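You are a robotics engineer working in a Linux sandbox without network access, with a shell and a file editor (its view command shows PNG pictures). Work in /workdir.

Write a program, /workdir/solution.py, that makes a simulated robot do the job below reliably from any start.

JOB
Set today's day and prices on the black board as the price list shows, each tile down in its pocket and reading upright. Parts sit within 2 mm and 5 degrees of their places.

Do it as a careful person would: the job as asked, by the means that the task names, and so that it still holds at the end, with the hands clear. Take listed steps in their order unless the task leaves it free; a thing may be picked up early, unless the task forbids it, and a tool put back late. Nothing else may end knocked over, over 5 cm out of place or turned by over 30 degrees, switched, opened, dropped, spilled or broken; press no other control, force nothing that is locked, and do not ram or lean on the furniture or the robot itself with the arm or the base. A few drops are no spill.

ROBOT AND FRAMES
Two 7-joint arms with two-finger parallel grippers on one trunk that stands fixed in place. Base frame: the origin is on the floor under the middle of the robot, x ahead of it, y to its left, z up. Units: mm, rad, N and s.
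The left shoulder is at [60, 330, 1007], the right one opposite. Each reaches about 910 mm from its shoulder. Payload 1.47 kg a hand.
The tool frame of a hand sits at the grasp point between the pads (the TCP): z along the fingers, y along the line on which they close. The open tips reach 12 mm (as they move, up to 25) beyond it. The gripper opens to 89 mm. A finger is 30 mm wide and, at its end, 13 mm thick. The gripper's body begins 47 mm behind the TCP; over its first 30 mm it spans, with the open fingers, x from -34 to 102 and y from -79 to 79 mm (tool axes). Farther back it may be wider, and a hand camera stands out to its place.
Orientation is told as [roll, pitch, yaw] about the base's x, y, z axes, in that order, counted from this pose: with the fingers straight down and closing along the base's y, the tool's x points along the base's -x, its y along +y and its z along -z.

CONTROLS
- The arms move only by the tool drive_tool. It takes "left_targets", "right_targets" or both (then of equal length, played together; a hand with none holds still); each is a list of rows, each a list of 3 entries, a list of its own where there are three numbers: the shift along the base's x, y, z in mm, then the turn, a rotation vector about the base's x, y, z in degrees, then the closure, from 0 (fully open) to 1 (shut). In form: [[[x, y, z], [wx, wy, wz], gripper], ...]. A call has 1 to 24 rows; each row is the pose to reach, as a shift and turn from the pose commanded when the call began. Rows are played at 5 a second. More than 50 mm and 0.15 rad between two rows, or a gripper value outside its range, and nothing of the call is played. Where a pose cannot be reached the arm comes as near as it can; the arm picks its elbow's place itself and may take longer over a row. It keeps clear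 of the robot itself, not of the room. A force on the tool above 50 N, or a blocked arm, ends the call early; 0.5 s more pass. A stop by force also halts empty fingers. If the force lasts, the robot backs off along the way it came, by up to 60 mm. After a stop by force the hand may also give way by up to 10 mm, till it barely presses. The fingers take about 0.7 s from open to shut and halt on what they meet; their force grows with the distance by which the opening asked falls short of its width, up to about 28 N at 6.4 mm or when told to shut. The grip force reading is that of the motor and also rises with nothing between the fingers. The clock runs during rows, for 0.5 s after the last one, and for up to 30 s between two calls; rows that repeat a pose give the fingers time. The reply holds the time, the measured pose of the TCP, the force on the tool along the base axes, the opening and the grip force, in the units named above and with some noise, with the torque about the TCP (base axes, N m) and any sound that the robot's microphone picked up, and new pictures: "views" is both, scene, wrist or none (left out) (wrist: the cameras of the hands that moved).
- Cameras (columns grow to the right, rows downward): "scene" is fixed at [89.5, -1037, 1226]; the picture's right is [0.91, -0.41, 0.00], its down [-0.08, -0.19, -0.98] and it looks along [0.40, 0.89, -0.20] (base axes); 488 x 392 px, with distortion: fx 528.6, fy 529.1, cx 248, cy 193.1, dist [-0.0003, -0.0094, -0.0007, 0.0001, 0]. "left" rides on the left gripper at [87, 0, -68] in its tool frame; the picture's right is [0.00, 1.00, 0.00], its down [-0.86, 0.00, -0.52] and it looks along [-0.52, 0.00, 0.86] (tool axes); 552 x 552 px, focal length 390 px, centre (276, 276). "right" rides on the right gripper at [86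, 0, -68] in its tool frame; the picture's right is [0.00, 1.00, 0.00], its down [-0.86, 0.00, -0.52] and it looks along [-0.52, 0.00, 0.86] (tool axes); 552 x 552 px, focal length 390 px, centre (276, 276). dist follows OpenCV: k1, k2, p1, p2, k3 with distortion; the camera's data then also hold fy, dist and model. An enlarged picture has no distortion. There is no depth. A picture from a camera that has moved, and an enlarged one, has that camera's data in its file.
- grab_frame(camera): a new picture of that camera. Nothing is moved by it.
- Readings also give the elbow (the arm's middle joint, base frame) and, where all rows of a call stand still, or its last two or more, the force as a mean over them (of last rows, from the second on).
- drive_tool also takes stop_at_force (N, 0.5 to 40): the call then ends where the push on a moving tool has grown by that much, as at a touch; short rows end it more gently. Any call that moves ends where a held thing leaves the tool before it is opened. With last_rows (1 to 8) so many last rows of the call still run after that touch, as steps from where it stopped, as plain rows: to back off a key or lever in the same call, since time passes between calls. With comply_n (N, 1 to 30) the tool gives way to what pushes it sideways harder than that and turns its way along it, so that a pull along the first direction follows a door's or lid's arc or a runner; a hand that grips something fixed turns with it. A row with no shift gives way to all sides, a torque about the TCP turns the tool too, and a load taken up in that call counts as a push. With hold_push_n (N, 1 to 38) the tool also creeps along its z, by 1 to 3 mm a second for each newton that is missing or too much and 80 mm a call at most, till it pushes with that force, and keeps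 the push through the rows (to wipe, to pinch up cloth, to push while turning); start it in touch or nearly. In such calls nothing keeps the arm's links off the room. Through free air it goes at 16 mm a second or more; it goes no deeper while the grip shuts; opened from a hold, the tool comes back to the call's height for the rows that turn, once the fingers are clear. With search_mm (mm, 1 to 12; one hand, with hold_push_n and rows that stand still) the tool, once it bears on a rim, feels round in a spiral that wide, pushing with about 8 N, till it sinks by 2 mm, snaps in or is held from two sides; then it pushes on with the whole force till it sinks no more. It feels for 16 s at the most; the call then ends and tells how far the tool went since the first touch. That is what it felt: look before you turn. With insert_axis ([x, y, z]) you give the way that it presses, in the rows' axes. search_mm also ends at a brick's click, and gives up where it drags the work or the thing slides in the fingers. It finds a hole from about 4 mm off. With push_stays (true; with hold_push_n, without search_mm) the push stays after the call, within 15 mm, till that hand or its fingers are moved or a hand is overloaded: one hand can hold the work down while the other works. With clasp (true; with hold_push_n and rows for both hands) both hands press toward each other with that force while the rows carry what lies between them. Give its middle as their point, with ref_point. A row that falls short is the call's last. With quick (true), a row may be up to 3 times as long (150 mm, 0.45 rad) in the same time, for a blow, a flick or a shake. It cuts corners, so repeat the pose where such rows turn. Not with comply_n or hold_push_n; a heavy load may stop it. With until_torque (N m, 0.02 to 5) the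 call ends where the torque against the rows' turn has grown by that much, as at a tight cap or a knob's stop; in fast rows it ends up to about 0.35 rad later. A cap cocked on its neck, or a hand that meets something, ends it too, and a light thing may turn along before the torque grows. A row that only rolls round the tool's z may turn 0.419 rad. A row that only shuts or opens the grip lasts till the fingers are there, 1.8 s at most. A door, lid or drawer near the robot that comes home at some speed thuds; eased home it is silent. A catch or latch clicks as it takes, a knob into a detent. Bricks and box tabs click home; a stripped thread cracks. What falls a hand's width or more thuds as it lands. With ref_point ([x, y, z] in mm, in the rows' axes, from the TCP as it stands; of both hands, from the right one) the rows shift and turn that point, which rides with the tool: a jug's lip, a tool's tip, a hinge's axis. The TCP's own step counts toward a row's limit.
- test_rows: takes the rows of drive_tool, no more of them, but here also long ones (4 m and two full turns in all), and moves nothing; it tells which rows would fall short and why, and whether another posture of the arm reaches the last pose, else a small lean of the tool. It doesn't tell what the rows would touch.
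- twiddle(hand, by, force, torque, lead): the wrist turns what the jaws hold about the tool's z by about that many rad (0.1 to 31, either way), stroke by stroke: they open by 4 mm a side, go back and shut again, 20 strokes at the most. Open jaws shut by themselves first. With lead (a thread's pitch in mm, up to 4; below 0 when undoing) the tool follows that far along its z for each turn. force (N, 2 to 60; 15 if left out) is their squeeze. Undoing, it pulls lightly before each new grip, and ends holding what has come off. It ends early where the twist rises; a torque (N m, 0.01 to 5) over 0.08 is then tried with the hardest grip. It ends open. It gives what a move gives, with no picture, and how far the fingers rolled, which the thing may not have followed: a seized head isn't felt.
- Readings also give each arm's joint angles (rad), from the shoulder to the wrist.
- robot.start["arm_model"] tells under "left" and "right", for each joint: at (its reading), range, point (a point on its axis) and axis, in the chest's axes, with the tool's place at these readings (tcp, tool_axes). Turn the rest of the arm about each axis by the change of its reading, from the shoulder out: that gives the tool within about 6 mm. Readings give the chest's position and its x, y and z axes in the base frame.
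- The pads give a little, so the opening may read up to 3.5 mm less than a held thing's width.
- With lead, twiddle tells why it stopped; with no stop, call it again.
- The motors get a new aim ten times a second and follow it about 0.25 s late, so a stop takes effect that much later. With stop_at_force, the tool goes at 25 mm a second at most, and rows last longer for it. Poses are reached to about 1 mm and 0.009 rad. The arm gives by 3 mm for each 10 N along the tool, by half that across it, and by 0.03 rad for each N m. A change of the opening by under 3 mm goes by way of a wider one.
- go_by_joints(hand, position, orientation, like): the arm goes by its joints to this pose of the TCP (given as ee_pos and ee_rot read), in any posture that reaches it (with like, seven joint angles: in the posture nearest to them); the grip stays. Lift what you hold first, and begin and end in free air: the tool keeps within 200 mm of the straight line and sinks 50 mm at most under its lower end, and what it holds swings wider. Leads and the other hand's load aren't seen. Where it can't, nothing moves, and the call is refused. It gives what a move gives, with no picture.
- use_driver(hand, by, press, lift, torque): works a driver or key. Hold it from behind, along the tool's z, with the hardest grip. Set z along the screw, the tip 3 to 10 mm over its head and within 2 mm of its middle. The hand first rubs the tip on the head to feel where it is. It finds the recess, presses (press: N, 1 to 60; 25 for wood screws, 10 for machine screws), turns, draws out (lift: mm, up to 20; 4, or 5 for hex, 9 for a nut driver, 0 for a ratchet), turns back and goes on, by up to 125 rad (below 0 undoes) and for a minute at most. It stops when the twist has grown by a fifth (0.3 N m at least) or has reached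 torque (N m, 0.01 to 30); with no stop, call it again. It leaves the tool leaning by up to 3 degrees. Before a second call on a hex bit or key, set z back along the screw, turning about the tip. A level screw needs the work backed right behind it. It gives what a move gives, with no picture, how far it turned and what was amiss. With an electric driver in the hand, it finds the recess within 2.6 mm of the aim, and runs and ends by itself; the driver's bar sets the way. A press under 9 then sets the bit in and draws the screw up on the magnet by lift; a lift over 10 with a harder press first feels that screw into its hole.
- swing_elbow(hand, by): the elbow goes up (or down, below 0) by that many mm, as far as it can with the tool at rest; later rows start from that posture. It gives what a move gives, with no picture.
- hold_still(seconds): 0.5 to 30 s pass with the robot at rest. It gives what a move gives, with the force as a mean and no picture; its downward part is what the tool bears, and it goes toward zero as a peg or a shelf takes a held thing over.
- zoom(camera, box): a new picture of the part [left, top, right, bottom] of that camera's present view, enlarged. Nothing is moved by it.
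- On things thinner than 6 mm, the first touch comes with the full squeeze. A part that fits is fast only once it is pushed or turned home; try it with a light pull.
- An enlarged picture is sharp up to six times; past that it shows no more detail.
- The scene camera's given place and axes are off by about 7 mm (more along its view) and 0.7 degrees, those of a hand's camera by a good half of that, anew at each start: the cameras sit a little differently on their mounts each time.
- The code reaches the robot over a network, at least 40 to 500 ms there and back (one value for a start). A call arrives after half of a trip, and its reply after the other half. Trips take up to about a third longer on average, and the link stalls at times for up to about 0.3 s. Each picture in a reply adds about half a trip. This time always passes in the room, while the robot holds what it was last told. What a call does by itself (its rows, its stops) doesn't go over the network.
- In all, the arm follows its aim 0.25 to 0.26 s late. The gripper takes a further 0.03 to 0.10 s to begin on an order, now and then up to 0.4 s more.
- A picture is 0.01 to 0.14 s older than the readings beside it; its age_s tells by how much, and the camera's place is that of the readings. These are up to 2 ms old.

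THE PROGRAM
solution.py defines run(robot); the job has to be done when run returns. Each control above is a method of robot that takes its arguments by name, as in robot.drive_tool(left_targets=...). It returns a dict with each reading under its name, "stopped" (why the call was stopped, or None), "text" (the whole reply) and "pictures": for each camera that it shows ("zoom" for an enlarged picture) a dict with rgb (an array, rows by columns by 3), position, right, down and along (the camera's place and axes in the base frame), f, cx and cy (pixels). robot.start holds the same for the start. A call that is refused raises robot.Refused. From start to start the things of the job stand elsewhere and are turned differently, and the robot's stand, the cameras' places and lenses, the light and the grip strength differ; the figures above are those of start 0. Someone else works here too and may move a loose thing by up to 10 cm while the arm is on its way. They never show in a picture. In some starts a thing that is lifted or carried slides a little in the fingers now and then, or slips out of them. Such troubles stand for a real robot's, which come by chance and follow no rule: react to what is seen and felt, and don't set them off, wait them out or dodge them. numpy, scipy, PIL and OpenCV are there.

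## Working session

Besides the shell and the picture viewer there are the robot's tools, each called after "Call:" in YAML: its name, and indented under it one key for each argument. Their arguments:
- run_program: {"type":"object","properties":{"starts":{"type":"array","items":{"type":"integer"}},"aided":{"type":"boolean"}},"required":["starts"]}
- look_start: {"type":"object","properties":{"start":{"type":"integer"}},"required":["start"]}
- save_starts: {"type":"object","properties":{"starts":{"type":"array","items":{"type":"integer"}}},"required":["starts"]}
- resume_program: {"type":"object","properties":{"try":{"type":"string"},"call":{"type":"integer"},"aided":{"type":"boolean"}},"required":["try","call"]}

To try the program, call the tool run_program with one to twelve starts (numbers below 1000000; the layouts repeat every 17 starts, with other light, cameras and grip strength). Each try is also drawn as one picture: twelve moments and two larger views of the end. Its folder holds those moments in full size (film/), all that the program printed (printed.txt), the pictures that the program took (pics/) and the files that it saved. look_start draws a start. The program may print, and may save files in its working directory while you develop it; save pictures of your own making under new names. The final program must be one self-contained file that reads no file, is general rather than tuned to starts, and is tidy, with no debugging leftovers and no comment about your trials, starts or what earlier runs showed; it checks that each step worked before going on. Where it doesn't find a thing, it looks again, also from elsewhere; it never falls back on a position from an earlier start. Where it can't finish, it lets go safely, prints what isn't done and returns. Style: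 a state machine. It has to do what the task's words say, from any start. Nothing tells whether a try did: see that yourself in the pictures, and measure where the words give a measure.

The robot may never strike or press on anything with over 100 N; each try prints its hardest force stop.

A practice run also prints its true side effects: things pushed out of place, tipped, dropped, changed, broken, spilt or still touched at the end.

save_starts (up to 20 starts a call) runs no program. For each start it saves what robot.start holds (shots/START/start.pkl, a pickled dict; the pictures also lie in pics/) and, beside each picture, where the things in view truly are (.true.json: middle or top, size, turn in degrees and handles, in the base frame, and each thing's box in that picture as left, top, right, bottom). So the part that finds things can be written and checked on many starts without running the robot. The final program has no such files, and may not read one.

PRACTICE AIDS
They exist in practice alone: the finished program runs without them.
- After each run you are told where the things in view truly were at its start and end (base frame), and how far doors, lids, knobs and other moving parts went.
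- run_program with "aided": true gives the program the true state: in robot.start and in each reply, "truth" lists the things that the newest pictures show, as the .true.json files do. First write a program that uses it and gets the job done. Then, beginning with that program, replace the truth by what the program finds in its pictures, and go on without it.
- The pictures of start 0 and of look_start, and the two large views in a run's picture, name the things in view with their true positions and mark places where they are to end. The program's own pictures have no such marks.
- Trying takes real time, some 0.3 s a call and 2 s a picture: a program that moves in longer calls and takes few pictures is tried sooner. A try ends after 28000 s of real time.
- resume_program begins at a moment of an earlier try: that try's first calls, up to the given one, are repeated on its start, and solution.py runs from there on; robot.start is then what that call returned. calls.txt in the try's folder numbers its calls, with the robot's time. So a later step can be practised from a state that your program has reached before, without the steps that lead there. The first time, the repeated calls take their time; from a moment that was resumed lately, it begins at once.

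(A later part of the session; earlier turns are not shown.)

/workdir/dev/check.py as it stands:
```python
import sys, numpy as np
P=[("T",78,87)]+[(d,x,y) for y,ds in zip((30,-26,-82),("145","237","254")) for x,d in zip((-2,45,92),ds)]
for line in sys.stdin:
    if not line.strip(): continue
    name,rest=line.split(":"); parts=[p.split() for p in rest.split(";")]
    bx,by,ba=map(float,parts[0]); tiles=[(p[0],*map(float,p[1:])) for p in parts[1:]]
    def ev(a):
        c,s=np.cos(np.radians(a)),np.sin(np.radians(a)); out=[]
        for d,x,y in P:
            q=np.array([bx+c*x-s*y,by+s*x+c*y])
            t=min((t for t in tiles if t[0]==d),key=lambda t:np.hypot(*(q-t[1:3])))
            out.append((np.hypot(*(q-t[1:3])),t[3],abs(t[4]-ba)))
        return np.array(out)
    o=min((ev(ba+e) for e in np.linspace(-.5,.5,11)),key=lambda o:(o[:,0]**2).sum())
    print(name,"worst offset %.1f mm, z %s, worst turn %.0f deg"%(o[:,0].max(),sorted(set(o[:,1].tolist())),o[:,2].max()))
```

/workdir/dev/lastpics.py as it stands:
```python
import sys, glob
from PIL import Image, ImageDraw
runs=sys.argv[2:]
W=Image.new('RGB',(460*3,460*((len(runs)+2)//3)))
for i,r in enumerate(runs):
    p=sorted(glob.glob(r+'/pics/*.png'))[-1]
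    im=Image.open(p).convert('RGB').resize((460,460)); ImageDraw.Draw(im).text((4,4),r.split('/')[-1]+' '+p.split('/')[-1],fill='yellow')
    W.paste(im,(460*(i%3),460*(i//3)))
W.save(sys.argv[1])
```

Call:
run_program:
  starts: [123400,164403,205406,246409,287412,328415,369418,410421,451424]

```text
start 123400: the program ran to its end; ended at 557 s after 215 calls; force stops 0; side effects: none; picture: runs/034_start123400/film.png
truly, at the start (base frame, mm): black price board middle [593.0, 39.0, 849.0], turned -90.0 degrees; tuesday tile middle [552.0, 486.0, 849.0], turned -83.0 degrees; number one tile middle [543.0, 382.0, 853.0], turned 58.0 degrees; number four tile middle [746.0, -368.0, 853.0], turned 92.0 degrees; number five tile middle [488.0, -173.0, 849.0], turned -153.0 degrees; number two tile middle [802.0, 312.0, 849.0], turned -10.0 degrees; number three tile middle [702.0, -218.0, 853.0], turned 89.0 degrees; number seven tile middle [491.0, 276.0, 849.0], turned -179.0 degrees; number two tile middle [829.0, -293.0, 849.0], turned 162.0 degrees; number five tile middle [670.0, 470.0, 849.0], turned 88.0 degrees; number four tile middle [697.0, -300.0, 853.0], turned 177.0 degrees; friday tile middle [570.0, -297.0, 853.0], turned -79.0 degrees; grey parts tray middle [642.0, -295.0, 846.0], turned -90.0 degrees; number six tile middle [640.0, -341.0, 853.0], turned -80.0 degrees; number eight tile middle [565.0, 251.0, 853.0], turned -6.0 degrees; green parts tray middle [642.0, 325.0, 846.0], turned -90.0 degrees
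truly, at the end (base frame, mm): black price board middle [593.0, 39.0, 849.0], turned -89.0 degrees; tuesday tile middle [680.0, -39.0, 861.0], turned -89.0 degrees; number one tile middle [623.0, 41.0, 861.0], turned -89.0 degrees; number four tile middle [623.0, -6.0, 861.0], turned -89.0 degrees; number five tile middle [511.0, -7.0, 861.0], turned -89.0 degrees; number two tile middle [511.0, 39.0, 861.0], turned -90.0 degrees; number three tile middle [567.0, -7.0, 861.0], turned -89.0 degrees; number seven tile middle [568.0, -54.0, 861.0], turned -90.0 degrees; number two tile middle [567.0, 41.0, 861.0], turned -89.0 degrees; number five tile middle [624.0, -53.0, 861.0], turned -89.0 degrees; number four tile middle [511.0, -55.0, 861.0], turned -89.0 degrees; friday tile middle [570.0, -297.0, 853.0], turned -79.0 degrees; number six tile middle [640.0, -341.0, 853.0], turned -80.0 degrees; number eight tile middle [565.0, 251.0, 853.0], turned -6.0 degrees; green parts tray middle [642.0, 325.0, 846.0], turned -90.0 degrees; grey parts tray middle [642.0, -295.0, 846.0], turned -90.0 degrees
The day and all prices are set.

start 164403: the program ran to its end; ended at 558 s after 219 calls; force stops 0; side effects: none; picture: runs/034_start164403/film.png
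truly, at the start (base frame, mm): black price board middle [628.0, 174.0, 849.0], turned -90.0 degrees; tuesday tile middle [684.0, 570.0, 853.0], turned 18.0 degrees; number one tile middle [559.0, 492.0, 853.0], turned 106.0 degrees; number four tile middle [712.0, -217.0, 853.0], turned -159.0 degrees; number five tile middle [567.0, -73.0, 853.0], turned -99.0 degrees; number two tile middle [737.0, 379.0, 853.0], turned 66.0 degrees; number three tile middle [707.0, -143.0, 853.0], turned 62.0 degrees; number seven tile middle [631.0, 650.0, 849.0], turned -149.0 degrees; number two tile middle [788.0, -143.0, 849.0], turned -2.0 degrees; number five tile middle [567.0, 547.0, 853.0], turned -82.0 degrees; number four tile middle [693.0, -357.0, 849.0], turned 85.0 degrees; friday tile middle [570.0, -147.0, 853.0], turned -79.0 degrees; number eight tile middle [565.0, 401.0, 853.0], turned -6.0 degrees; number six tile middle [640.0, -191.0, 853.0], turned -80.0 degrees; grey parts tray middle [642.0, -145.0, 846.0], turned -90.0 degrees
truly, at the end (base frame, mm): black price board middle [628.0, 174.0, 849.0], turned -90.0 degrees; tuesday tile middle [714.0, 95.0, 861.0], turned -90.0 degrees; number one tile middle [658.0, 176.0, 861.0], turned -90.0 degrees; number four tile middle [544.0, 83.0, 861.0], turned -90.0 degrees; number five tile middle [657.0, 81.0, 861.0], turned -90.0 degrees; number two tile middle [545.0, 177.0, 861.0], turned -90.0 degrees; number three tile middle [601.0, 128.0, 861.0], turned -90.0 degrees; number seven tile middle [601.0, 81.0, 861.0], turned -91.0 degrees; number two tile middle [602.0, 176.0, 861.0], turned -91.0 degrees; number five tile middle [545.0, 129.0, 861.0], turned -90.0 degrees; number four tile middle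 [657.0, 129.0, 861.0], turned -90.0 degrees; number eight tile middle [565.0, 401.0, 853.0], turned -6.0 degrees; green parts tray middle [642.0, 475.0, 846.0], turned -90.0 degrees; number zero tile middle [717.0, 433.0, 853.0], turned -75.0 degrees; number six tile middle [640.0, -191.0, 853.0], turned -80.0 degrees; friday tile middle [570.0, -147.0, 853.0], turned -79.0 degrees
INSERT: the tile slipped out of the fingers
The day and all prices are set.

start 205406: the program ran to its end; ended at 451 s after 190 calls; force stops 0; side effects: none; picture: runs/034_start205406/film.png
truly, at the start (base frame, mm): black price board middle [624.0, 87.0, 849.0], turned -90.0 degrees; tuesday tile middle [697.0, 447.0, 853.0], turned -17.0 degrees; number one tile middle [490.0, 370.0, 849.0], turned -21.0 degrees; number four tile middle [824.0, -305.0, 849.0], turned 124.0 degrees; number five tile middle [488.0, -357.0, 849.0], turned 159.0 degrees; number two tile middle [818.0, 346.0, 849.0], turned -115.0 degrees; number three tile middle [562.0, -170.0, 853.0], turned 54.0 degrees; number seven tile middle [632.0, 528.0, 849.0], turned 96.0 degrees; number two tile middle [709.0, -243.0, 853.0], turned 36.0 degrees; number five tile middle [625.0, 339.0, 853.0], turned -79.0 degrees; number four tile middle [653.0, -400.0, 849.0], turned -9.0 degrees; friday tile middle [570.0, -247.0, 853.0], turned -79.0 degrees; number six tile middle [640.0, -291.0, 853.0], turned -80.0 degrees; grey parts tray middle [642.0, -245.0, 846.0], turned -90.0 degrees; number eight tile middle [565.0, 301.0, 853.0], turned -6.0 degrees
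truly, at the end (base frame, mm): black price board middle [624.0, 87.0, 849.0], turned -90.0 degrees; tuesday tile middle [711.0, 9.0, 861.0], turned -90.0 degrees; number one tile middle [653.0, 90.0, 861.0], turned -89.0 degrees; number four tile middle [654.0, 42.0, 861.0], turned -90.0 degrees; number five tile middle [655.0, -5.0, 861.0], turned -90.0 degrees; number two tile middle [598.0, 89.0, 861.0], turned -89.0 degrees; number three tile middle [598.0, 42.0, 861.0], turned -90.0 degrees; number seven tile middle [599.0, -5.0, 861.0], turned -89.0 degrees; number two tile middle [542.0, 88.0, 861.0], turned -89.0 degrees; number five tile middle [542.0, 42.0, 861.0], turned -89.0 degrees; number four tile middle [542.0, -5.0, 861.0], turned -90.0 degrees; number eight tile middle [565.0, 301.0, 853.0], turned -6.0 degrees; green parts tray middle [642.0, 375.0, 846.0], turned -90.0 degrees; friday tile middle [570.0, -247.0, 853.0], turned -79.0 degrees; number six tile middle [640.0, -291.0, 853.0], turned -80.0 degrees; number zero tile middle [717.0, 333.0, 853.0], turned -75.0 degrees
The day and all prices are set.

start 246409: the program ran to its end; ended at 488 s after 195 calls; force stops 0; side effects: none; picture: runs/034_start246409/film.png
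truly, at the start (base frame, mm): black price board middle [671.0, 31.0, 849.0], turned -95.0 degrees; tuesday tile middle [703.0, 410.0, 853.0], turned -74.0 degrees; number one tile middle [602.0, 508.0, 849.0], turned 173.0 degrees; number four tile middle [757.0, -251.0, 853.0], turned -65.0 degrees; number five tile middle [690.0, -244.0, 853.0], turned -120.0 degrees; number two tile middle [792.0, 409.0, 853.0], turned 36.0 degrees; number three tile middle [648.0, -500.0, 849.0], turned 130.0 degrees; number seven tile middle [690.0, 279.0, 853.0], turned 82.0 degrees; number two tile middle [852.0, -285.0, 849.0], turned -21.0 degrees; number five tile middle [684.0, 513.0, 849.0], turned -178.0 degrees; number four tile middle [537.0, -201.0, 849.0], turned -160.0 degrees; friday tile middle [620.0, -297.0, 853.0], turned -79.0 degrees; grey parts tray middle [692.0, -295.0, 846.0], turned -90.0 degrees; number six tile middle [690.0, -341.0, 853.0], turned -80.0 degrees; number eight tile middle [615.0, 251.0, 853.0], turned -6.0 degrees
truly, at the end (base frame, mm): black price board middle [671.0, 31.0, 849.0], turned -95.0 degrees; tuesday tile middle [751.0, -55.0, 861.0], turned -95.0 degrees; number one tile middle [701.0, 30.0, 861.0], turned -95.0 degrees; number four tile middle [582.0, -54.0, 861.0], turned -95.0 degrees; number five tile middle [586.0, -7.0, 861.0], turned -95.0 degrees; number two tile middle [589.0, 41.0, 861.0], turned -95.0 degrees; number three tile middle [641.0, -11.0, 861.0], turned -96.0 degrees; number seven tile middle [637.0, -58.0, 861.0], turned -95.0 degrees; number two tile middle [645.0, 36.0, 861.0], turned -95.0 degrees; number five tile middle [692.0, -62.0, 861.0], turned -95.0 degrees; number four tile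 middle [696.0, -17.0, 861.0], turned -95.0 degrees; friday tile middle [620.0, -297.0, 853.0], turned -79.0 degrees; number six tile middle [690.0, -341.0, 853.0], turned -80.0 degrees; number eight tile middle [615.0, 251.0, 853.0], turned -6.0 degrees; green parts tray middle [692.0, 325.0, 846.0], turned -90.0 degrees; grey parts tray middle [692.0, -295.0, 846.0], turned -90.0 degrees
The day and all prices are set.

start 287412: the program ran to its end; ended at 505 s after 204 calls; force stops 0; side effects: none; picture: runs/034_start287412/film.png
truly, at the start (base frame, mm): black price board middle [679.0, 85.0, 849.0], turned -89.0 degrees; tuesday tile middle [693.0, 420.0, 853.0], turned -84.0 degrees; number one tile middle [628.0, 428.0, 853.0], turned -34.0 degrees; number four tile middle [756.0, -251.0, 853.0], turned 45.0 degrees; number five tile middle [532.0, -186.0, 849.0], turned 108.0 degrees; number two tile middle [753.0, 391.0, 853.0], turned 113.0 degrees; number three tile middle [718.0, -448.0, 849.0], turned 143.0 degrees; number seven tile middle [679.0, 278.0, 853.0], turned -97.0 degrees; number two tile middle [847.0, -275.0, 849.0], turned -178.0 degrees; number five tile middle [668.0, 540.0, 849.0], turned -103.0 degrees; number four tile middle [633.0, -151.0, 853.0], turned -168.0 degrees; number eight tile middle [615.0, 301.0, 853.0], turned -6.0 degrees; friday tile middle [620.0, -247.0, 853.0], turned -79.0 degrees
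truly, at the end (base frame, mm): black price board middle [679.0, 85.0, 849.0], turned -89.0 degrees; tuesday tile middle [767.0, 9.0, 861.0], turned -89.0 degrees; number one tile middle [709.0, 88.0, 861.0], turned -89.0 degrees; number four tile middle [710.0, 41.0, 861.0], turned -89.0 degrees; number five tile middle [711.0, -6.0, 861.0], turned -89.0 degrees; number two tile middle [596.0, 86.0, 861.0], turned -90.0 degrees; number three tile middle [654.0, 39.0, 861.0], turned -89.0 degrees; number seven tile middle [654.0, -7.0, 861.0], turned -89.0 degrees; number two tile middle [653.0, 86.0, 861.0], turned -89.0 degrees; number five tile middle [598.0, 40.0, 861.0], turned -89.0 degrees; number four tile middle [599.0, -8.0, 861.0], turned -89.0 degrees; number eight tile middle [615.0, 301.0, 853.0], turned -6.0 degrees; green parts tray middle [692.0, 375.0, 846.0], turned -90.0 degrees; friday tile middle [620.0, -247.0, 853.0], turned -79.0 degrees; number six tile middle [690.0, -291.0, 853.0], turned -80.0 degrees; grey parts tray middle [692.0, -245.0, 846.0], turned -90.0 degrees
The day and all prices are set.

start 328415: the program ran to its end; ended at 580 s after 201 calls; force stops 0; side effects: none; picture: runs/034_start328415/film.png
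truly, at the start (base frame, mm): black price board middle [616.0, 229.0, 849.0], turned -89.0 degrees; tuesday tile middle [557.0, 524.0, 853.0], turned -133.0 degrees; number one tile middle [480.0, 597.0, 849.0], turned -98.0 degrees; number four tile middle [714.0, -180.0, 853.0], turned 28.0 degrees; number five tile middle [605.0, -27.0, 853.0], turned -105.0 degrees; number two tile middle [710.0, 577.0, 853.0], turned 136.0 degrees; number three tile middle [511.0, -286.0, 849.0], turned -24.0 degrees; number seven tile middle [546.0, 716.0, 849.0], turned 99.0 degrees; number two tile middle [898.0, -132.0, 849.0], turned 15.0 degrees; number five tile middle [629.0, 534.0, 853.0], turned 2.0 degrees; number four tile middle [651.0, -86.0, 853.0], turned -169.0 degrees; number eight tile middle [565.0, 451.0, 853.0], turned -6.0 degrees
truly, at the end (base frame, mm): black price board middle [616.0, 229.0, 849.0], turned -89.0 degrees; tuesday tile middle [704.0, 152.0, 861.0], turned -89.0 degrees; number one tile middle [646.0, 231.0, 861.0], turned -89.0 degrees; number four tile middle [535.0, 135.0, 861.0], turned -89.0 degrees; number five tile middle [535.0, 183.0, 861.0], turned -89.0 degrees; number two tile middle [590.0, 230.0, 861.0], turned -89.0 degrees; number three tile middle [591.0, 183.0, 861.0], turned -89.0 degrees; number seven tile middle [592.0, 136.0, 861.0], turned -89.0 degrees; number two tile middle [534.0, 229.0, 861.0], turned -89.0 degrees; number five tile middle [648.0, 137.0, 861.0], turned -88.0 degrees; number four tile middle [647.0, 184.0, 861.0], turned -88.0 degrees; number eight tile middle [565.0, 451.0, 853.0], turned -6.0 degrees; green parts tray middle [642.0, 525.0, 846.0], turned -90.0 degrees; number zero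 tile middle [717.0, 483.0, 853.0], turned -75.0 degrees
The day and all prices are set.

start 369418: the program ran to its end; ended at 498 s after 201 calls; force stops 0; side effects: none; picture: runs/034_start369418/film.png
truly, at the start (base frame, mm): black price board middle [622.0, 45.0, 849.0], turned -90.0 degrees; tuesday tile middle [651.0, 460.0, 853.0], turned -174.0 degrees; number one tile middle [570.0, 373.0, 853.0], turned -102.0 degrees; number four tile middle [704.0, -275.0, 853.0], turned -115.0 degrees; number five tile middle [639.0, -218.0, 853.0], turned 137.0 degrees; number two tile middle [811.0, 452.0, 849.0], turned -76.0 degrees; number three tile middle [578.0, -420.0, 849.0], turned 23.0 degrees; number seven tile middle [670.0, 271.0, 853.0], turned 85.0 degrees; number two tile middle [816.0, -356.0, 849.0], turned -77.0 degrees; number five tile middle [480.0, 249.0, 849.0], turned -100.0 degrees; number four tile middle [673.0, -441.0, 849.0], turned -71.0 degrees; friday tile middle [570.0, -247.0, 853.0], turned -79.0 degrees; number six tile middle [640.0, -291.0, 853.0], turned -80.0 degrees; grey parts tray middle [642.0, -245.0, 846.0], turned -90.0 degrees; number eight tile middle [565.0, 301.0, 853.0], turned -6.0 degrees
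truly, at the end (base frame, mm): black price board middle [622.0, 45.0, 849.0], turned -90.0 degrees; tuesday tile middle [709.0, -32.0, 861.0], turned -90.0 degrees; number one tile middle [653.0, 48.0, 861.0], turned -90.0 degrees; number four tile middle [540.0, -47.0, 861.0], turned -90.0 degrees; number five tile middle [540.0, 0.0, 861.0], turned -90.0 degrees; number two tile middle [597.0, 47.0, 861.0], turned -90.0 degrees; number three tile middle [596.0, 1.0, 861.0], turned -90.0 degrees; number seven tile middle [596.0, -46.0, 861.0], turned -90.0 degrees; number two tile middle [539.0, 48.0, 861.0], turned -90.0 degrees; number five tile middle [653.0, -46.0, 861.0], turned -90.0 degrees; number four tile middle [652.0, 0.0, 861.0], turned -90.0 degrees; number eight tile middle [565.0, 301.0, 853.0], turned -6.0 degrees; green parts tray middle [642.0, 375.0, 846.0], turned -90.0 degrees; friday tile middle [570.0, -247.0, 853.0], turned -79.0 degrees; number six tile middle [640.0, -291.0, 853.0], turned -80.0 degrees; number zero tile middle [717.0, 333.0, 853.0], turned -75.0 degrees
The day and all prices are set.

start 410421: the program ran to its end; ended at 526 s after 218 calls; force stops 0; side effects: none; picture: runs/034_start410421/film.png
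truly, at the start (base frame, mm): black price board middle [642.0, 2.0, 849.0], turned -89.0 degrees; tuesday tile middle [648.0, 415.0, 853.0], turned -153.0 degrees; number one tile middle [606.0, 346.0, 853.0], turned 79.0 degrees; number four tile middle [747.0, -202.0, 853.0], turned -84.0 degrees; number five tile middle [547.0, -223.0, 853.0], turned -152.0 degrees; number two tile middle [807.0, 426.0, 849.0], turned 61.0 degrees; number three tile middle [542.0, -399.0, 853.0], turned -94.0 degrees; number seven tile middle [483.0, 415.0, 849.0], turned 44.0 degrees; number two tile middle [740.0, -356.0, 853.0], turned 42.0 degrees; number five tile middle [481.0, 201.0, 849.0], turned -14.0 degrees; number four tile middle [631.0, -202.0, 853.0], turned 3.0 degrees; friday tile middle [570.0, -297.0, 853.0], turned -79.0 degrees; number six tile middle [640.0, -341.0, 853.0], turned -80.0 degrees; grey parts tray middle [642.0, -295.0, 846.0], turned -90.0 degrees
truly, at the end (base frame, mm): black price board middle [642.0, 2.0, 849.0], turned -89.0 degrees; tuesday tile middle [730.0, -74.0, 861.0], turned -89.0 degrees; number one tile middle [672.0, 5.0, 861.0], turned -89.0 degrees; number four tile middle [672.0, -42.0, 861.0], turned -89.0 degrees; number five tile middle [560.0, -45.0, 861.0], turned -89.0 degrees; number two tile middle [560.0, 2.0, 861.0], turned -89.0 degrees; number three tile middle [616.0, -43.0, 861.0], turned -89.0 degrees; number seven tile middle [618.0, -90.0, 861.0], turned -89.0 degrees; number two tile middle [616.0, 4.0, 861.0], turned -89.0 degrees; number five tile middle [674.0, -89.0, 861.0], turned -89.0 degrees; number four tile middle [561.0, -91.0, 861.0], turned -89.0 degrees; friday tile middle [570.0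, -296.0, 853.0], turned -78.0 degrees; number six tile middle [640.0, -341.0, 853.0], turned -80.0 degrees; number eight tile middle [565.0, 251.0, 853.0], turned -6.0 degrees; green parts tray middle [642.0, 325.0, 846.0], turned -90.0 degrees; grey parts tray middle [642.0, -295.0, 846.0], turned -90.0 degrees
The day and all prices are set.

start 451424: the program ran to its end; ended at 596 s after 250 calls; force stops 0; side effects: none; picture: runs/034_start451424/film.png
truly, at the start (base frame, mm): black price board middle [587.0, 133.0, 849.0], turned -95.0 degrees; tuesday tile middle [704.0, 470.0, 853.0], turned 133.0 degrees; number one tile middle [483.0, 428.0, 849.0], turned -31.0 degrees; number four tile middle [703.0, -287.0, 853.0], turned -2.0 degrees; number five tile middle [578.0, -107.0, 853.0], turned -40.0 degrees; number two tile middle [804.0, 385.0, 849.0], turned 176.0 degrees; number three tile middle [700.0, -177.0, 853.0], turned -160.0 degrees; number seven tile middle [546.0, 410.0, 853.0], turned 121.0 degrees; number two tile middle [917.0, -208.0, 849.0], turned 78.0 degrees; number five tile middle [567.0, 497.0, 853.0], turned -82.0 degrees; number four tile middle [690.0, -115.0, 853.0], turned 47.0 degrees; number eight tile middle [565.0, 351.0, 853.0], turned -6.0 degrees
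truly, at the end (base frame, mm): black price board middle [586.0, 133.0, 849.0], turned -95.0 degrees; tuesday tile middle [666.0, 47.0, 861.0], turned -96.0 degrees; number one tile middle [617.0, 133.0, 861.0], turned -95.0 degrees; number four tile middle [497.0, 50.0, 861.0], turned -95.0 degrees; number five tile middle [608.0, 39.0, 861.0], turned -95.0 degrees; number two tile middle [561.0, 138.0, 861.0], turned -95.0 degrees; number three tile middle [556.0, 90.0, 861.0], turned -95.0 degrees; number seven tile middle [553.0, 44.0, 861.0], turned -95.0 degrees; number two tile middle [505.0, 143.0, 861.0], turned -96.0 degrees; number five tile middle [501.0, 96.0, 861.0], turned -95.0 degrees; number four tile middle [613.0, 85.0, 861.0], turned -95.0 degrees; number eight tile middle [565.0, 351.0, 853.0], turned -6.0 degrees; green parts tray middle [642.0, 425.0, 846.0], turned -90.0 degrees; number zero tile middle [717.0, 383.0, 853.0], turned -75.0 degrees; friday tile middle [570.0, -197.0, 853.0], turned -79.0 degrees; number six tile middle [640.0, -241.0, 853.0], turned -80.0 degrees
The day and all prices are set.
```

Call:
run_program:
  starts: [492427,533430,574433,615436,656439,697442,738445,779448]

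```text
start 492427: the program ran to its end; ended at 572 s after 221 calls; force stops 0; side effects: none; picture: runs/035_start492427/film.png
truly, at the start (base frame, mm): black price board middle [635.0, -33.0, 849.0], turned -93.0 degrees; tuesday tile middle [643.0, 320.0, 853.0], turned -84.0 degrees; number one tile middle [570.0, 273.0, 853.0], turned -102.0 degrees; number four tile middle [717.0, -387.0, 853.0], turned -70.0 degrees; number five tile middle [610.0, -521.0, 849.0], turned -75.0 degrees; number two tile middle [794.0, 239.0, 849.0], turned 170.0 degrees; number three tile middle [487.0, -239.0, 849.0], turned -39.0 degrees; number seven tile middle [476.0, 287.0, 849.0], turned -12.0 degrees; number two tile middle [827.0, -372.0, 849.0], turned -121.0 degrees; number five tile middle [645.0, 246.0, 853.0], turned 6.0 degrees; number four tile middle [631.0, -267.0, 853.0], turned 58.0 degrees; number eight tile middle [565.0, 201.0, 853.0], turned -6.0 degrees; green parts tray middle [642.0, 275.0, 846.0], turned -90.0 degrees; number zero tile middle [717.0, 233.0, 853.0], turned -75.0 degrees; friday tile middle [570.0, -347.0, 853.0], turned -79.0 degrees; price list middle [886.0, -12.0, 973.0], turned -91.0 degrees
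truly, at the end (base frame, mm): black price board middle [635.0, -33.0, 849.0], turned -93.0 degrees; tuesday tile middle [718.0, -115.0, 861.0], turned -93.0 degrees; number one tile middle [665.0, -33.0, 861.0], turned -93.0 degrees; number four tile middle [663.0, -80.0, 861.0], turned -93.0 degrees; number five tile middle [660.0, -127.0, 861.0], turned -93.0 degrees; number two tile middle [554.0, -27.0, 861.0], turned -93.0 degrees; number three tile middle [607.0, -76.0, 861.0], turned -93.0 degrees; number seven tile middle [604.0, -123.0, 861.0], turned -93.0 degrees; number two tile middle [609.0, -30.0, 861.0], turned -93.0 degrees; number five tile middle [551.0, -74.0, 861.0], turned -92.0 degrees; number four tile middle [548.0, -120.0, 861.0], turned -92.0 degrees; friday tile middle [570.0, -348.0, 853.0], turned -79.0 degrees; number six tile middle [640.0, -392.0, 853.0], turned -80.0 degrees; grey parts tray middle [642.0, -346.0, 846.0], turned -90.0 degrees; green parts tray middle [640.0, 275.0, 846.0], turned -90.0 degrees
GRASP: the tile slipped out of the fingers
The day and all prices are set.

start 533430: the program ran to its end; ended at 523 s after 222 calls; force stops 0; side effects: none; picture: runs/035_start533430/film.png
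truly, at the start (base frame, mm): black price board middle [669.0, 63.0, 849.0], turned 96.0 degrees; tuesday tile middle [673.0, 555.0, 849.0], turned -62.0 degrees; number one tile middle [678.0, 417.0, 853.0], turned -90.0 degrees; number four tile middle [915.0, -328.0, 849.0], turned -104.0 degrees; number five tile middle [645.0, -178.0, 853.0], turned 68.0 degrees; number two tile middle [856.0, 412.0, 849.0], turned -39.0 degrees; number three tile middle [533.0, -182.0, 849.0], turned -76.0 degrees; number seven tile middle [701.0, 295.0, 853.0], turned 78.0 degrees; number two tile middle [777.0, -267.0, 853.0], turned -120.0 degrees; number five tile middle [544.0, 394.0, 849.0], turned 2.0 degrees; number four tile middle [668.0, -348.0, 853.0], turned 88.0 degrees; friday tile middle [620.0, -247.0, 853.0], turned -79.0 degrees; number six tile middle [690.0, -291.0, 853.0], turned -80.0 degrees; grey parts tray middle [692.0, -245.0, 846.0], turned -90.0 degrees
truly, at the end (base frame, mm): black price board middle [669.0, 63.0, 849.0], turned 96.0 degrees; tuesday tile middle [573.0, 130.0, 861.0], turned 96.0 degrees; number one tile middle [639.0, 57.0, 861.0], turned 96.0 degrees; number four tile middle [740.0, 163.0, 861.0], turned 96.0 degrees; number five tile middle [745.0, 117.0, 861.0], turned 96.0 degrees; number two tile middle [751.0, 70.0, 861.0], turned 96.0 degrees; number three tile middle [690.0, 111.0, 861.0], turned 97.0 degrees; number seven tile middle [685.0, 157.0, 861.0], turned 97.0 degrees; number two tile middle [694.0, 64.0, 861.0], turned 96.0 degrees; number five tile middle [629.0, 151.0, 861.0], turned 96.0 degrees; number four tile middle [634.0, 105.0, 861.0], turned 96.0 degrees; number eight tile middle [615.0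, 301.0, 853.0], turned -6.0 degrees; green parts tray middle [692.0, 375.0, 846.0], turned -90.0 degrees; friday tile middle [620.0, -246.0, 853.0], turned -79.0 degrees; number six tile middle [690.0, -290.0, 853.0], turned -80.0 degrees; grey parts tray middle [692.0, -244.0, 846.0], turned -90.0 degrees
The day and all prices are set.

start 574433: the program ran to its end; ended at 420 s after 182 calls; force stops 0; side effects: none; picture: runs/035_start574433/film.png
truly, at the start (base frame, mm): black price board middle [591.0, 36.0, 849.0], turned -90.0 degrees; tuesday tile middle [643.0, 420.0, 853.0], turned -84.0 degrees; number one tile middle [628.0, 275.0, 853.0], turned -93.0 degrees; number four tile middle [724.0, -332.0, 853.0], turned 2.0 degrees; number five tile middle [477.0, -345.0, 849.0], turned 164.0 degrees; number two tile middle [816.0, 395.0, 849.0], turned -76.0 degrees; number three tile middle [607.0, -424.0, 849.0], turned -124.0 degrees; number seven tile middle [476.0, 397.0, 849.0], turned 7.0 degrees; number two tile middle [748.0, -186.0, 853.0], turned -161.0 degrees; number five tile middle [702.0, 465.0, 853.0], turned -122.0 degrees; number four tile middle [557.0, -334.0, 853.0], turned -24.0 degrees; friday tile middle [570.0, -247.0, 853.0], turned -79.0 degrees; number six tile middle [640.0, -291.0, 853.0], turned -80.0 degrees; grey parts tray middle [642.0, -245.0, 846.0], turned -90.0 degrees
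truly, at the end (base frame, mm): black price board middle [591.0, 36.0, 849.0], turned -90.0 degrees; tuesday tile middle [678.0, -42.0, 861.0], turned -91.0 degrees; number one tile middle [622.0, 38.0, 861.0], turned -90.0 degrees; number four tile middle [621.0, -9.0, 861.0], turned -90.0 degrees; number five tile middle [510.0, -8.0, 861.0], turned -90.0 degrees; number two tile middle [565.0, 39.0, 861.0], turned -90.0 degrees; number three tile middle [565.0, -9.0, 861.0], turned -90.0 degrees; number seven tile middle [565.0, -55.0, 861.0], turned -90.0 degrees; number two tile middle [510.0, 38.0, 861.0], turned -90.0 degrees; number five tile middle [621.0, -56.0, 861.0], turned -90.0 degrees; number four tile middle [510.0, -56.0, 861.0], turned -91.0 degrees; number eight tile middle [565.0, 301.0, 853.0], turned -6.0 degrees; green parts tray middle [642.0, 375.0, 846.0], turned -90.0 degrees; friday tile middle [570.0, -247.0, 853.0], turned -79.0 degrees; number six tile middle [640.0, -291.0, 853.0], turned -80.0 degrees; number zero tile middle [717.0, 333.0, 853.0], turned -75.0 degrees
The day and all prices are set.

start 615436: the program ran to its end; ended at 513 s after 209 calls; force stops 0; side effects: none; picture: runs/035_start615436/film.png
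truly, at the start (base frame, mm): black price board middle [597.0, 28.0, 849.0], turned 88.0 degrees; tuesday tile middle [677.0, 480.0, 849.0], turned 26.0 degrees; number one tile middle [548.0, 510.0, 849.0], turned -21.0 degrees; number four tile middle [815.0, -292.0, 849.0], turned 86.0 degrees; number five tile middle [481.0, -423.0, 849.0], turned 143.0 degrees; number two tile middle [742.0, 385.0, 853.0], turned -13.0 degrees; number three tile middle [686.0, -199.0, 853.0], turned 81.0 degrees; number seven tile middle [618.0, 262.0, 853.0], turned 40.0 degrees; number two tile middle [882.0, -289.0, 849.0], turned -164.0 degrees; number five tile middle [602.0, 353.0, 853.0], turned 65.0 degrees; number four tile middle [702.0, -401.0, 853.0], turned 75.0 degrees; friday tile middle [562.0, -302.0, 853.0], turned -79.0 degrees; number eight tile middle [565.0, 251.0, 853.0], turned -6.0 degrees; number six tile middle [633.0, -345.0, 853.0], turned -80.0 degrees; grey parts tray middle [634.0, -299.0, 846.0], turned -90.0 degrees; green parts tray middle [642.0, 325.0, 846.0], turned -90.0 degrees
truly, at the end (base frame, mm): black price board middle [597.0, 28.0, 849.0], turned 88.0 degrees; tuesday tile middle [514.0, 108.0, 861.0], turned 88.0 degrees; number one tile middle [567.0, 26.0, 861.0], turned 88.0 degrees; number four tile middle [683.0, 116.0, 861.0], turned 88.0 degrees; number five tile middle [570.0, 120.0, 861.0], turned 88.0 degrees; number two tile middle [623.0, 24.0, 861.0], turned 88.0 degrees; number three tile middle [624.0, 72.0, 861.0], turned 88.0 degrees; number seven tile middle [626.0, 119.0, 861.0], turned 88.0 degrees; number two tile middle [679.0, 23.0, 861.0], turned 88.0 degrees; number five tile middle [680.0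, 70.0, 861.0], turned 88.0 degrees; number four tile middle [569.0, 74.0, 861.0], turned 88.0 degrees; friday tile middle [562.0, -302.0, 853.0], turned -79.0 degrees; number six tile middle [633.0, -345.0, 853.0], turned -80.0 degrees; number eight tile middle [565.0, 251.0, 853.0], turned -6.0 degrees; green parts tray middle [642.0, 325.0, 846.0], turned -90.0 degrees; grey parts tray middle [634.0, -299.0, 846.0], turned -90.0 degrees
The day and all prices are set.

start 656439: the program ran to its end; ended at 505 s after 207 calls; force stops 0; side effects: none; picture: runs/035_start656439/film.png
truly, at the start (base frame, mm): black price board middle [661.0, -32.0, 849.0], turned -94.0 degrees; tuesday tile middle [685.0, 378.0, 853.0], turned -176.0 degrees; number one tile middle [622.0, 298.0, 853.0], turned 179.0 degrees; number four tile middle [770.0, -420.0, 853.0], turned -173.0 degrees; number five tile middle [679.0, -324.0, 853.0], turned -137.0 degrees; number two tile middle [782.0, 176.0, 853.0], turned 175.0 degrees; number three tile middle [558.0, -487.0, 849.0], turned 53.0 degrees; number seven tile middle [690.0, 229.0, 853.0], turned 82.0 degrees; number two tile middle [761.0, -334.0, 853.0], turned -81.0 degrees; number five tile middle [540.0, 278.0, 849.0], turned 0.0 degrees; number four tile middle [755.0, -272.0, 853.0], turned 6.0 degrees; number eight tile middle [615.0, 201.0, 853.0], turned -6.0 degrees
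truly, at the end (base frame, mm): black price board middle [660.0, -33.0, 849.0], turned -95.0 degrees; tuesday tile middle [740.0, -117.0, 861.0], turned -95.0 degrees; number one tile middle [690.0, -34.0, 861.0], turned -95.0 degrees; number four tile middle [571.0, -118.0, 861.0], turned -94.0 degrees; number five tile middle [574.0, -71.0, 861.0], turned -94.0 degrees; number two tile middle [578.0, -25.0, 861.0], turned -95.0 degrees; number three tile middle [630.0, -76.0, 861.0], turned -94.0 degrees; number two tile middle [635.0, -29.0, 861.0], turned -95.0 degrees; number five tile middle [682.0, -126.0, 861.0], turned -95.0 degrees; number four tile middle [687.0, -80.0, 861.0], turned -95.0 degrees; friday tile middle [620.0, -347.0, 853.0], turned -79.0 degrees; number six tile middle [690.0, -391.0, 853.0], turned -80.0 degrees; grey parts tray middle [692.0, -345.0, 846.0], turned -90.0 degrees; number eight tile middle [615.0, 201.0, 853.0], turned -6.0 degrees; green parts tray middle [692.0, 275.0, 846.0], turned -90.0 degrees
The day and all prices are set.

start 697442: the program ran to its end; ended at 455 s after 202 calls; force stops 0; side effects: none; picture: runs/035_start697442/film.png
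truly, at the start (base frame, mm): black price board middle [646.0, 113.0, 849.0], turned -87.0 degrees; tuesday tile middle [643.0, 470.0, 853.0], turned -84.0 degrees; number one tile middle [479.0, 324.0, 849.0], turned 164.0 degrees; number four tile middle [708.0, -162.0, 853.0], turned -160.0 degrees; number five tile middle [482.0, -203.0, 849.0], turned -100.0 degrees; number two tile middle [820.0, 363.0, 849.0], turned 80.0 degrees; number three tile middle [702.0, -292.0, 853.0], turned -82.0 degrees; number seven tile middle [547.0, 414.0, 853.0], turned -119.0 degrees; number two tile middle [880.0, -185.0, 849.0], turned -9.0 degrees; number five tile middle [652.0, 606.0, 849.0], turned 40.0 degrees; number four tile middle [630.0, -102.0, 853.0], turned -155.0 degrees; friday tile middle [570.0, -197.0, 853.0], turned -79.0 degrees; number six tile middle [640.0, -241.0, 853.0], turned -80.0 degrees; grey parts tray middle [642.0, -195.0, 846.0], turned -90.0 degrees; number eight tile middle [565.0, 351.0, 853.0], turned -6.0 degrees
truly, at the end (base frame, mm): black price board middle [646.0, 113.0, 849.0], turned -87.0 degrees; tuesday tile middle [736.0, 39.0, 861.0], turned -87.0 degrees; number one tile middle [675.0, 117.0, 861.0], turned -87.0 degrees; number four tile middle [569.0, 16.0, 861.0], turned -87.0 degrees; number five tile middle [680.0, 22.0, 861.0], turned -87.0 degrees; number two tile middle [619.0, 113.0, 861.0], turned -88.0 degrees; number three tile middle [622.0, 66.0, 861.0], turned -87.0 degrees; number seven tile middle [624.0, 19.0, 861.0], turned -87.0 degrees; number two tile middle [563.0, 111.0, 861.0], turned -87.0 degrees; number five tile middle [565.0, 63.0, 861.0], turned -87.0 degrees; number four tile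 middle [678.0, 69.0, 861.0], turned -87.0 degrees; number eight tile middle [565.0, 351.0, 853.0], turned -6.0 degrees; green parts tray middle [642.0, 425.0, 846.0], turned -90.0 degrees; friday tile middle [570.0, -197.0, 853.0], turned -79.0 degrees; number six tile middle [640.0, -241.0, 853.0], turned -80.0 degrees; grey parts tray middle [642.0, -195.0, 846.0], turned -90.0 degrees
The day and all prices are set.

start 738445: the program ran to its end; ended at 529 s after 225 calls; force stops 0; side effects: none; picture: runs/035_start738445/film.png
truly, at the start (base frame, mm): black price board middle [611.0, 35.0, 849.0], turned -86.0 degrees; tuesday tile middle [490.0, 351.0, 849.0], turned 90.0 degrees; number one tile middle [674.0, 531.0, 849.0], turned -74.0 degrees; number four tile middle [730.0, -373.0, 853.0], turned 97.0 degrees; number five tile middle [550.0, -148.0, 849.0], turned 95.0 degrees; number two tile middle [814.0, 415.0, 849.0], turned 46.0 degrees; number three tile middle [486.0, -152.0, 849.0], turned -167.0 degrees; number seven tile middle [626.0, 251.0, 853.0], turned -77.0 degrees; number two tile middle [741.0, -235.0, 853.0], turned 89.0 degrees; number five tile middle [583.0, 350.0, 853.0], turned 129.0 degrees; number four tile middle [644.0, -285.0, 853.0], turned 159.0 degrees; number eight tile middle [565.0, 251.0, 853.0], turned -6.0 degrees; friday tile middle [570.0, -297.0, 853.0], turned -79.0 degrees; green parts tray middle [642.0, 325.0, 846.0], turned -90.0 degrees
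truly, at the end (base frame, mm): black price board middle [611.0, 35.0, 849.0], turned -86.0 degrees; tuesday tile middle [704.0, -37.0, 861.0], turned -86.0 degrees; number one tile middle [641.0, 38.0, 861.0], turned -86.0 degrees; number four tile middle [644.0, -8.0, 861.0], turned -86.0 degrees; number five tile middle [532.0, -17.0, 861.0], turned -86.0 degrees; number two tile middle [585.0, 34.0, 861.0], turned -85.0 degrees; number three tile middle [588.0, -13.0, 861.0], turned -86.0 degrees; number seven tile middle [592.0, -60.0, 861.0], turned -86.0 degrees; number two tile middle [529.0, 30.0, 861.0], turned -86.0 degrees; number five tile middle [648.0, -55.0, 861.0], turned -86.0 degrees; number four tile middle [536.0, -64.0, 861.0], turned -86.0 degrees; friday tile middle [570.0, -297.0, 853.0], turned -79.0 degrees; number six tile middle [640.0, -341.0, 853.0], turned -80.0 degrees; number eight tile middle [565.0, 251.0, 853.0], turned -6.0 degrees; green parts tray middle [642.0, 325.0, 846.0], turned -90.0 degrees; grey parts tray middle [642.0, -295.0, 846.0], turned -90.0 degrees
CARRY: the tile slipped out of the fingers
CARRY: the tile slipped out of the fingers
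The day and all prices are set.

start 779448: the program ran to its end; ended at 519 s after 214 calls; force stops 0; side effects: none; picture: runs/035_start779448/film.png
truly, at the start (base frame, mm): black price board middle [676.0, 81.0, 849.0], turned -85.0 degrees; tuesday tile middle [679.0, 428.0, 853.0], turned 103.0 degrees; number one tile middle [667.0, 576.0, 849.0], turned 164.0 degrees; number four tile middle [856.0, -322.0, 849.0], turned 85.0 degrees; number five tile middle [617.0, -173.0, 853.0], turned -99.0 degrees; number two tile middle [752.0, 522.0, 849.0], turned 0.0 degrees; number three tile middle [682.0, -344.0, 853.0], turned -167.0 degrees; number seven tile middle [690.0, 329.0, 853.0], turned 82.0 degrees; number two tile middle [775.0, -313.0, 853.0], turned -64.0 degrees; number five tile middle [576.0, 543.0, 849.0], turned 129.0 degrees; number four tile middle [695.0, -462.0, 849.0], turned 95.0 degrees; number eight tile middle [615.0, 301.0, 853.0], turned -6.0 degrees; friday tile middle [620.0, -247.0, 853.0], turned -79.0 degrees; number six tile middle [690.0, -291.0, 853.0], turned -80.0 degrees; grey parts tray middle [692.0, -245.0, 846.0], turned -90.0 degrees
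truly, at the end (base frame, mm): black price board middle [676.0, 81.0, 849.0], turned -85.0 degrees; tuesday tile middle [769.0, 12.0, 861.0], turned -85.0 degrees; number one tile middle [705.0, 86.0, 861.0], turned -85.0 degrees; number four tile middle [711.0, 39.0, 861.0], turned -85.0 degrees; number five tile middle [714.0, -9.0, 861.0], turned -84.0 degrees; number two tile middle [650.0, 81.0, 861.0], turned -85.0 degrees; number three tile middle [654.0, 33.0, 861.0], turned -85.0 degrees; number seven tile middle [659.0, -14.0, 861.0], turned -85.0 degrees; number two tile middle [594.0, 74.0, 861.0], turned -85.0 degrees; number five tile middle [599.0, 29.0, 861.0], turned -85.0 degrees; number four tile middle [603.0, -18.0, 861.0], turned -85.0 degrees; green parts tray middle [692.0, 375.0, 846.0], turned -90.0 degrees; friday tile middle [620.0, -247.0, 853.0], turned -79.0 degrees; number six tile middle [690.0, -291.0, 853.0], turned -80.0 degrees; grey parts tray middle [692.0, -245.0, 846.0], turned -90.0 degrees
The day and all prices are set.
```

```bash
cd /workdir; cat > dev/ends034.txt <<'EOF'
123400: 593 39 -89; T 680 -39 861 -89; 1 623 41 861 -89; 4 623 -6 861 -89; 5 511 -7 861 -89; 2 511 39 861 -90; 3 567 -7 861 -89; 7 568 -54 861 -90; 2 567 41 861 -89; 5 624 -53 861 -89; 4 511 -55 861 -89
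164403: 628 174 -90; T 714 95 861 -90; 1 658 176 861 -90; 4 544 83 861 -90; 5 657 81 861 -90; 2 545 177 861 -90; 3 601 128 861 -90; 7 601 81 861 -91; 2 602 176 861 -91; 5 545 129 861 -90; 4 657 129 861 -90
205406: 624 87 -90; T 711 9 861 -90; 1 653 90 861 -89; 4 654 42 861 -90; 5 655 -5 861 -90; 2 598 89 861 -89; 3 598 42 861 -90; 7 599 -5 861 -89; 2 542 88 861 -89; 5 542 42 861 -89; 4 542 -5 861 -90
246409: 671 31 -95; T 751 -55 861 -95; 1 701 30 861 -95; 4 582 -54 861 -95; 5 586 -7 861 -95; 2 589 41 861 -95; 3 641 -11 861 -96; 7 637 -58 861 -95; 2 645 36 861 -95; 5 692 -62 861 -95; 4 696 -17 861 -95
287412: 679 85 -89; T 767 9 861 -89; 1 709 88 861 -89; 4 710 41 861 -89; 5 711 -6 861 -89; 2 596 86 861 -90; 3 654 39 861 -89; 7 654 -7 861 -89; 2 653 86 861 -89; 5 598 40 861 -89; 4 599 -8 861 -89
328415: 616 229 -89; T 704 152 861 -89; 1 646 231 861 -89; 4 535 135 861 -89; 5 535 183 861 -89; 2 590 230 861 -89; 3 591 183 861 -89; 7 592 136 861 -89; 2 534 229 861 -89; 5 648 137 861 -88; 4 647 184 861 -88
369418: 622 45 -90; T 709 -32 861 -90; 1 653 48 861 -90; 4 540 -47 861 -90; 5 540 0 861 -90; 2 597 47 861 -90; 3 596 1 861 -90; 7 596 -46 861 -90; 2 539 48 861 -90; 5 653 -46 861 -90; 4 652 0 861 -90
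410421: 642 2 -89; T 730 -74 861 -89; 1 672 5 861 -89; 4 672 -42 861 -89; 5 560 -45 861 -89; 2 560 2 861 -89; 3 616 -43 861 -89; 7 618 -90 861 -89; 2 616 4 861 -89; 5 674 -89 861 -89; 4 561 -91 861 -89
451424: 586 133 -95; T 666 47 861 -96; 1 617 133 861 -95; 4 497 50 861 -95; 5 608 39 861 -95; 2 561 138 861 -95; 3 556 90 861 -95; 7 553 44 861 -95; 2 505 143 861 -96; 5 501 96 861 -95; 4 613 85 861 -95
492427: 635 -33 -93; T 718 -115 861 -93; 1 665 -33 861 -93; 4 663 -80 861 -93; 5 660 -127 861 -93; 2 554 -27 861 -93; 3 607 -76 861 -93; 7 604 -123 861 -93; 2 609 -30 861 -93; 5 551 -74 861 -92; 4 548 -120 861 -92
533430: 669 63 96; T 573 130 861 96; 1 639 57 861 96; 4 740 163 861 96; 5 745 117 861 96; 2 751 70 861 96; 3 690 111 861 97; 7 685 157 861 97; 2 694 64 861 96; 5 629 151 861 96; 4 634 105 861 96
574433: 591 36 -90; T 678 -42 861 -91; 1 622 38 861 -90; 4 621 -9 861 -90; 5 510 -8 861 -90; 2 565 39 861 -90; 3 565 -9 861 -90; 7 565 -55 861 -90; 2 510 38 861 -90; 5 621 -56 861 -90; 4 510 -56 861 -91
615436: 597 28 88; T 514 108 861 88; 1 567 26 861 88; 4 683 116 861 88; 5 570 120 861 88; 2 623 24 861 88; 3 624 72 861 88; 7 626 119 861 88; 2 679 23 861 88; 5 680 70 861 88; 4 569 74 861 88
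656439 (without the 7): 660 -33 -95; T 740 -117 861 -95; 1 690 -34 861 -95; 4 571 -118 861 -94; 5 574 -71 861 -94; 2 578 -25 861 -95; 3 630 -76 861 -94; 2 635 -29 861 -95; 5 682 -126 861 -95; 4 687 -80 861 -95
697442: 646 113 -87; T 736 39 861 -87; 1 675 117 861 -87; 4 569 16 861 -87; 5 680 22 861 -87; 2 619 113 861 -88; 3 622 66 861 -87; 7 624 19 861 -87; 2 563 111 861 -87; 5 565 63 861 -87; 4 678 69 861 -87
738445: 611 35 -86; T 704 -37 861 -86; 1 641 38 861 -86; 4 644 -8 861 -86; 5 532 -17 861 -86; 2 585 34 861 -85; 3 588 -13 861 -86; 7 592 -60 861 -86; 2 529 30 861 -86; 5 648 -55 861 -86; 4 536 -64 861 -86
779448: 676 81 -85; T 769 12 861 -85; 1 705 86 861 -85; 4 711 39 861 -85; 5 714 -9 861 -84; 2 650 81 861 -85; 3 654 33 861 -85; 7 659 -14 861 -85; 2 594 74 861 -85; 5 599 29 861 -85; 4 603 -18 861 -85
EOF
sed -i 's/        for d,x,y in P:/        for d,x,y in [p for p in P if any(t[0]==p[0] for t in tiles)]:/' dev/check.py; python3 dev/check.py < dev/ends034.txt; python3 dev/lastpics.py dev/last034.png runs/034_start*; python3 dev/lastpics.py dev/last035.png runs/035_start*; cmp solution.py dev/solution_v5_final.py && cmp solution.py runs/035_start779448/solution.py && echo identical
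```

```text
123400 worst offset 1.5 mm, z [861.0], worst turn 1 deg
164403 worst offset 1.4 mm, z [861.0], worst turn 1 deg
205406 worst offset 1.3 mm, z [861.0], worst turn 1 deg
246409 worst offset 1.5 mm, z [861.0], worst turn 1 deg
287412 worst offset 1.3 mm, z [861.0], worst turn 1 deg
328415 worst offset 0.8 mm, z [861.0], worst turn 1 deg
369418 worst offset 1.5 mm, z [861.0], worst turn 0 deg
410421 worst offset 1.0 mm, z [861.0], worst turn 0 deg
451424 worst offset 1.6 mm, z [861.0], worst turn 1 deg
492427 worst offset 0.8 mm, z [861.0], worst turn 1 deg
533430 worst offset 1.1 mm, z [861.0], worst turn 1 deg
574433 worst offset 1.4 mm, z [861.0], worst turn 1 deg
615436 worst offset 1.6 mm, z [861.0], worst turn 0 deg
656439 (without the 7) worst offset 1.2 mm, z [861.0], worst turn 1 deg
697442 worst offset 1.7 mm, z [861.0], worst turn 1 deg
738445 worst offset 1.3 mm, z [861.0], worst turn 1 deg
779448 worst offset 1.3 mm, z [861.0], worst turn 1 deg
identical
```

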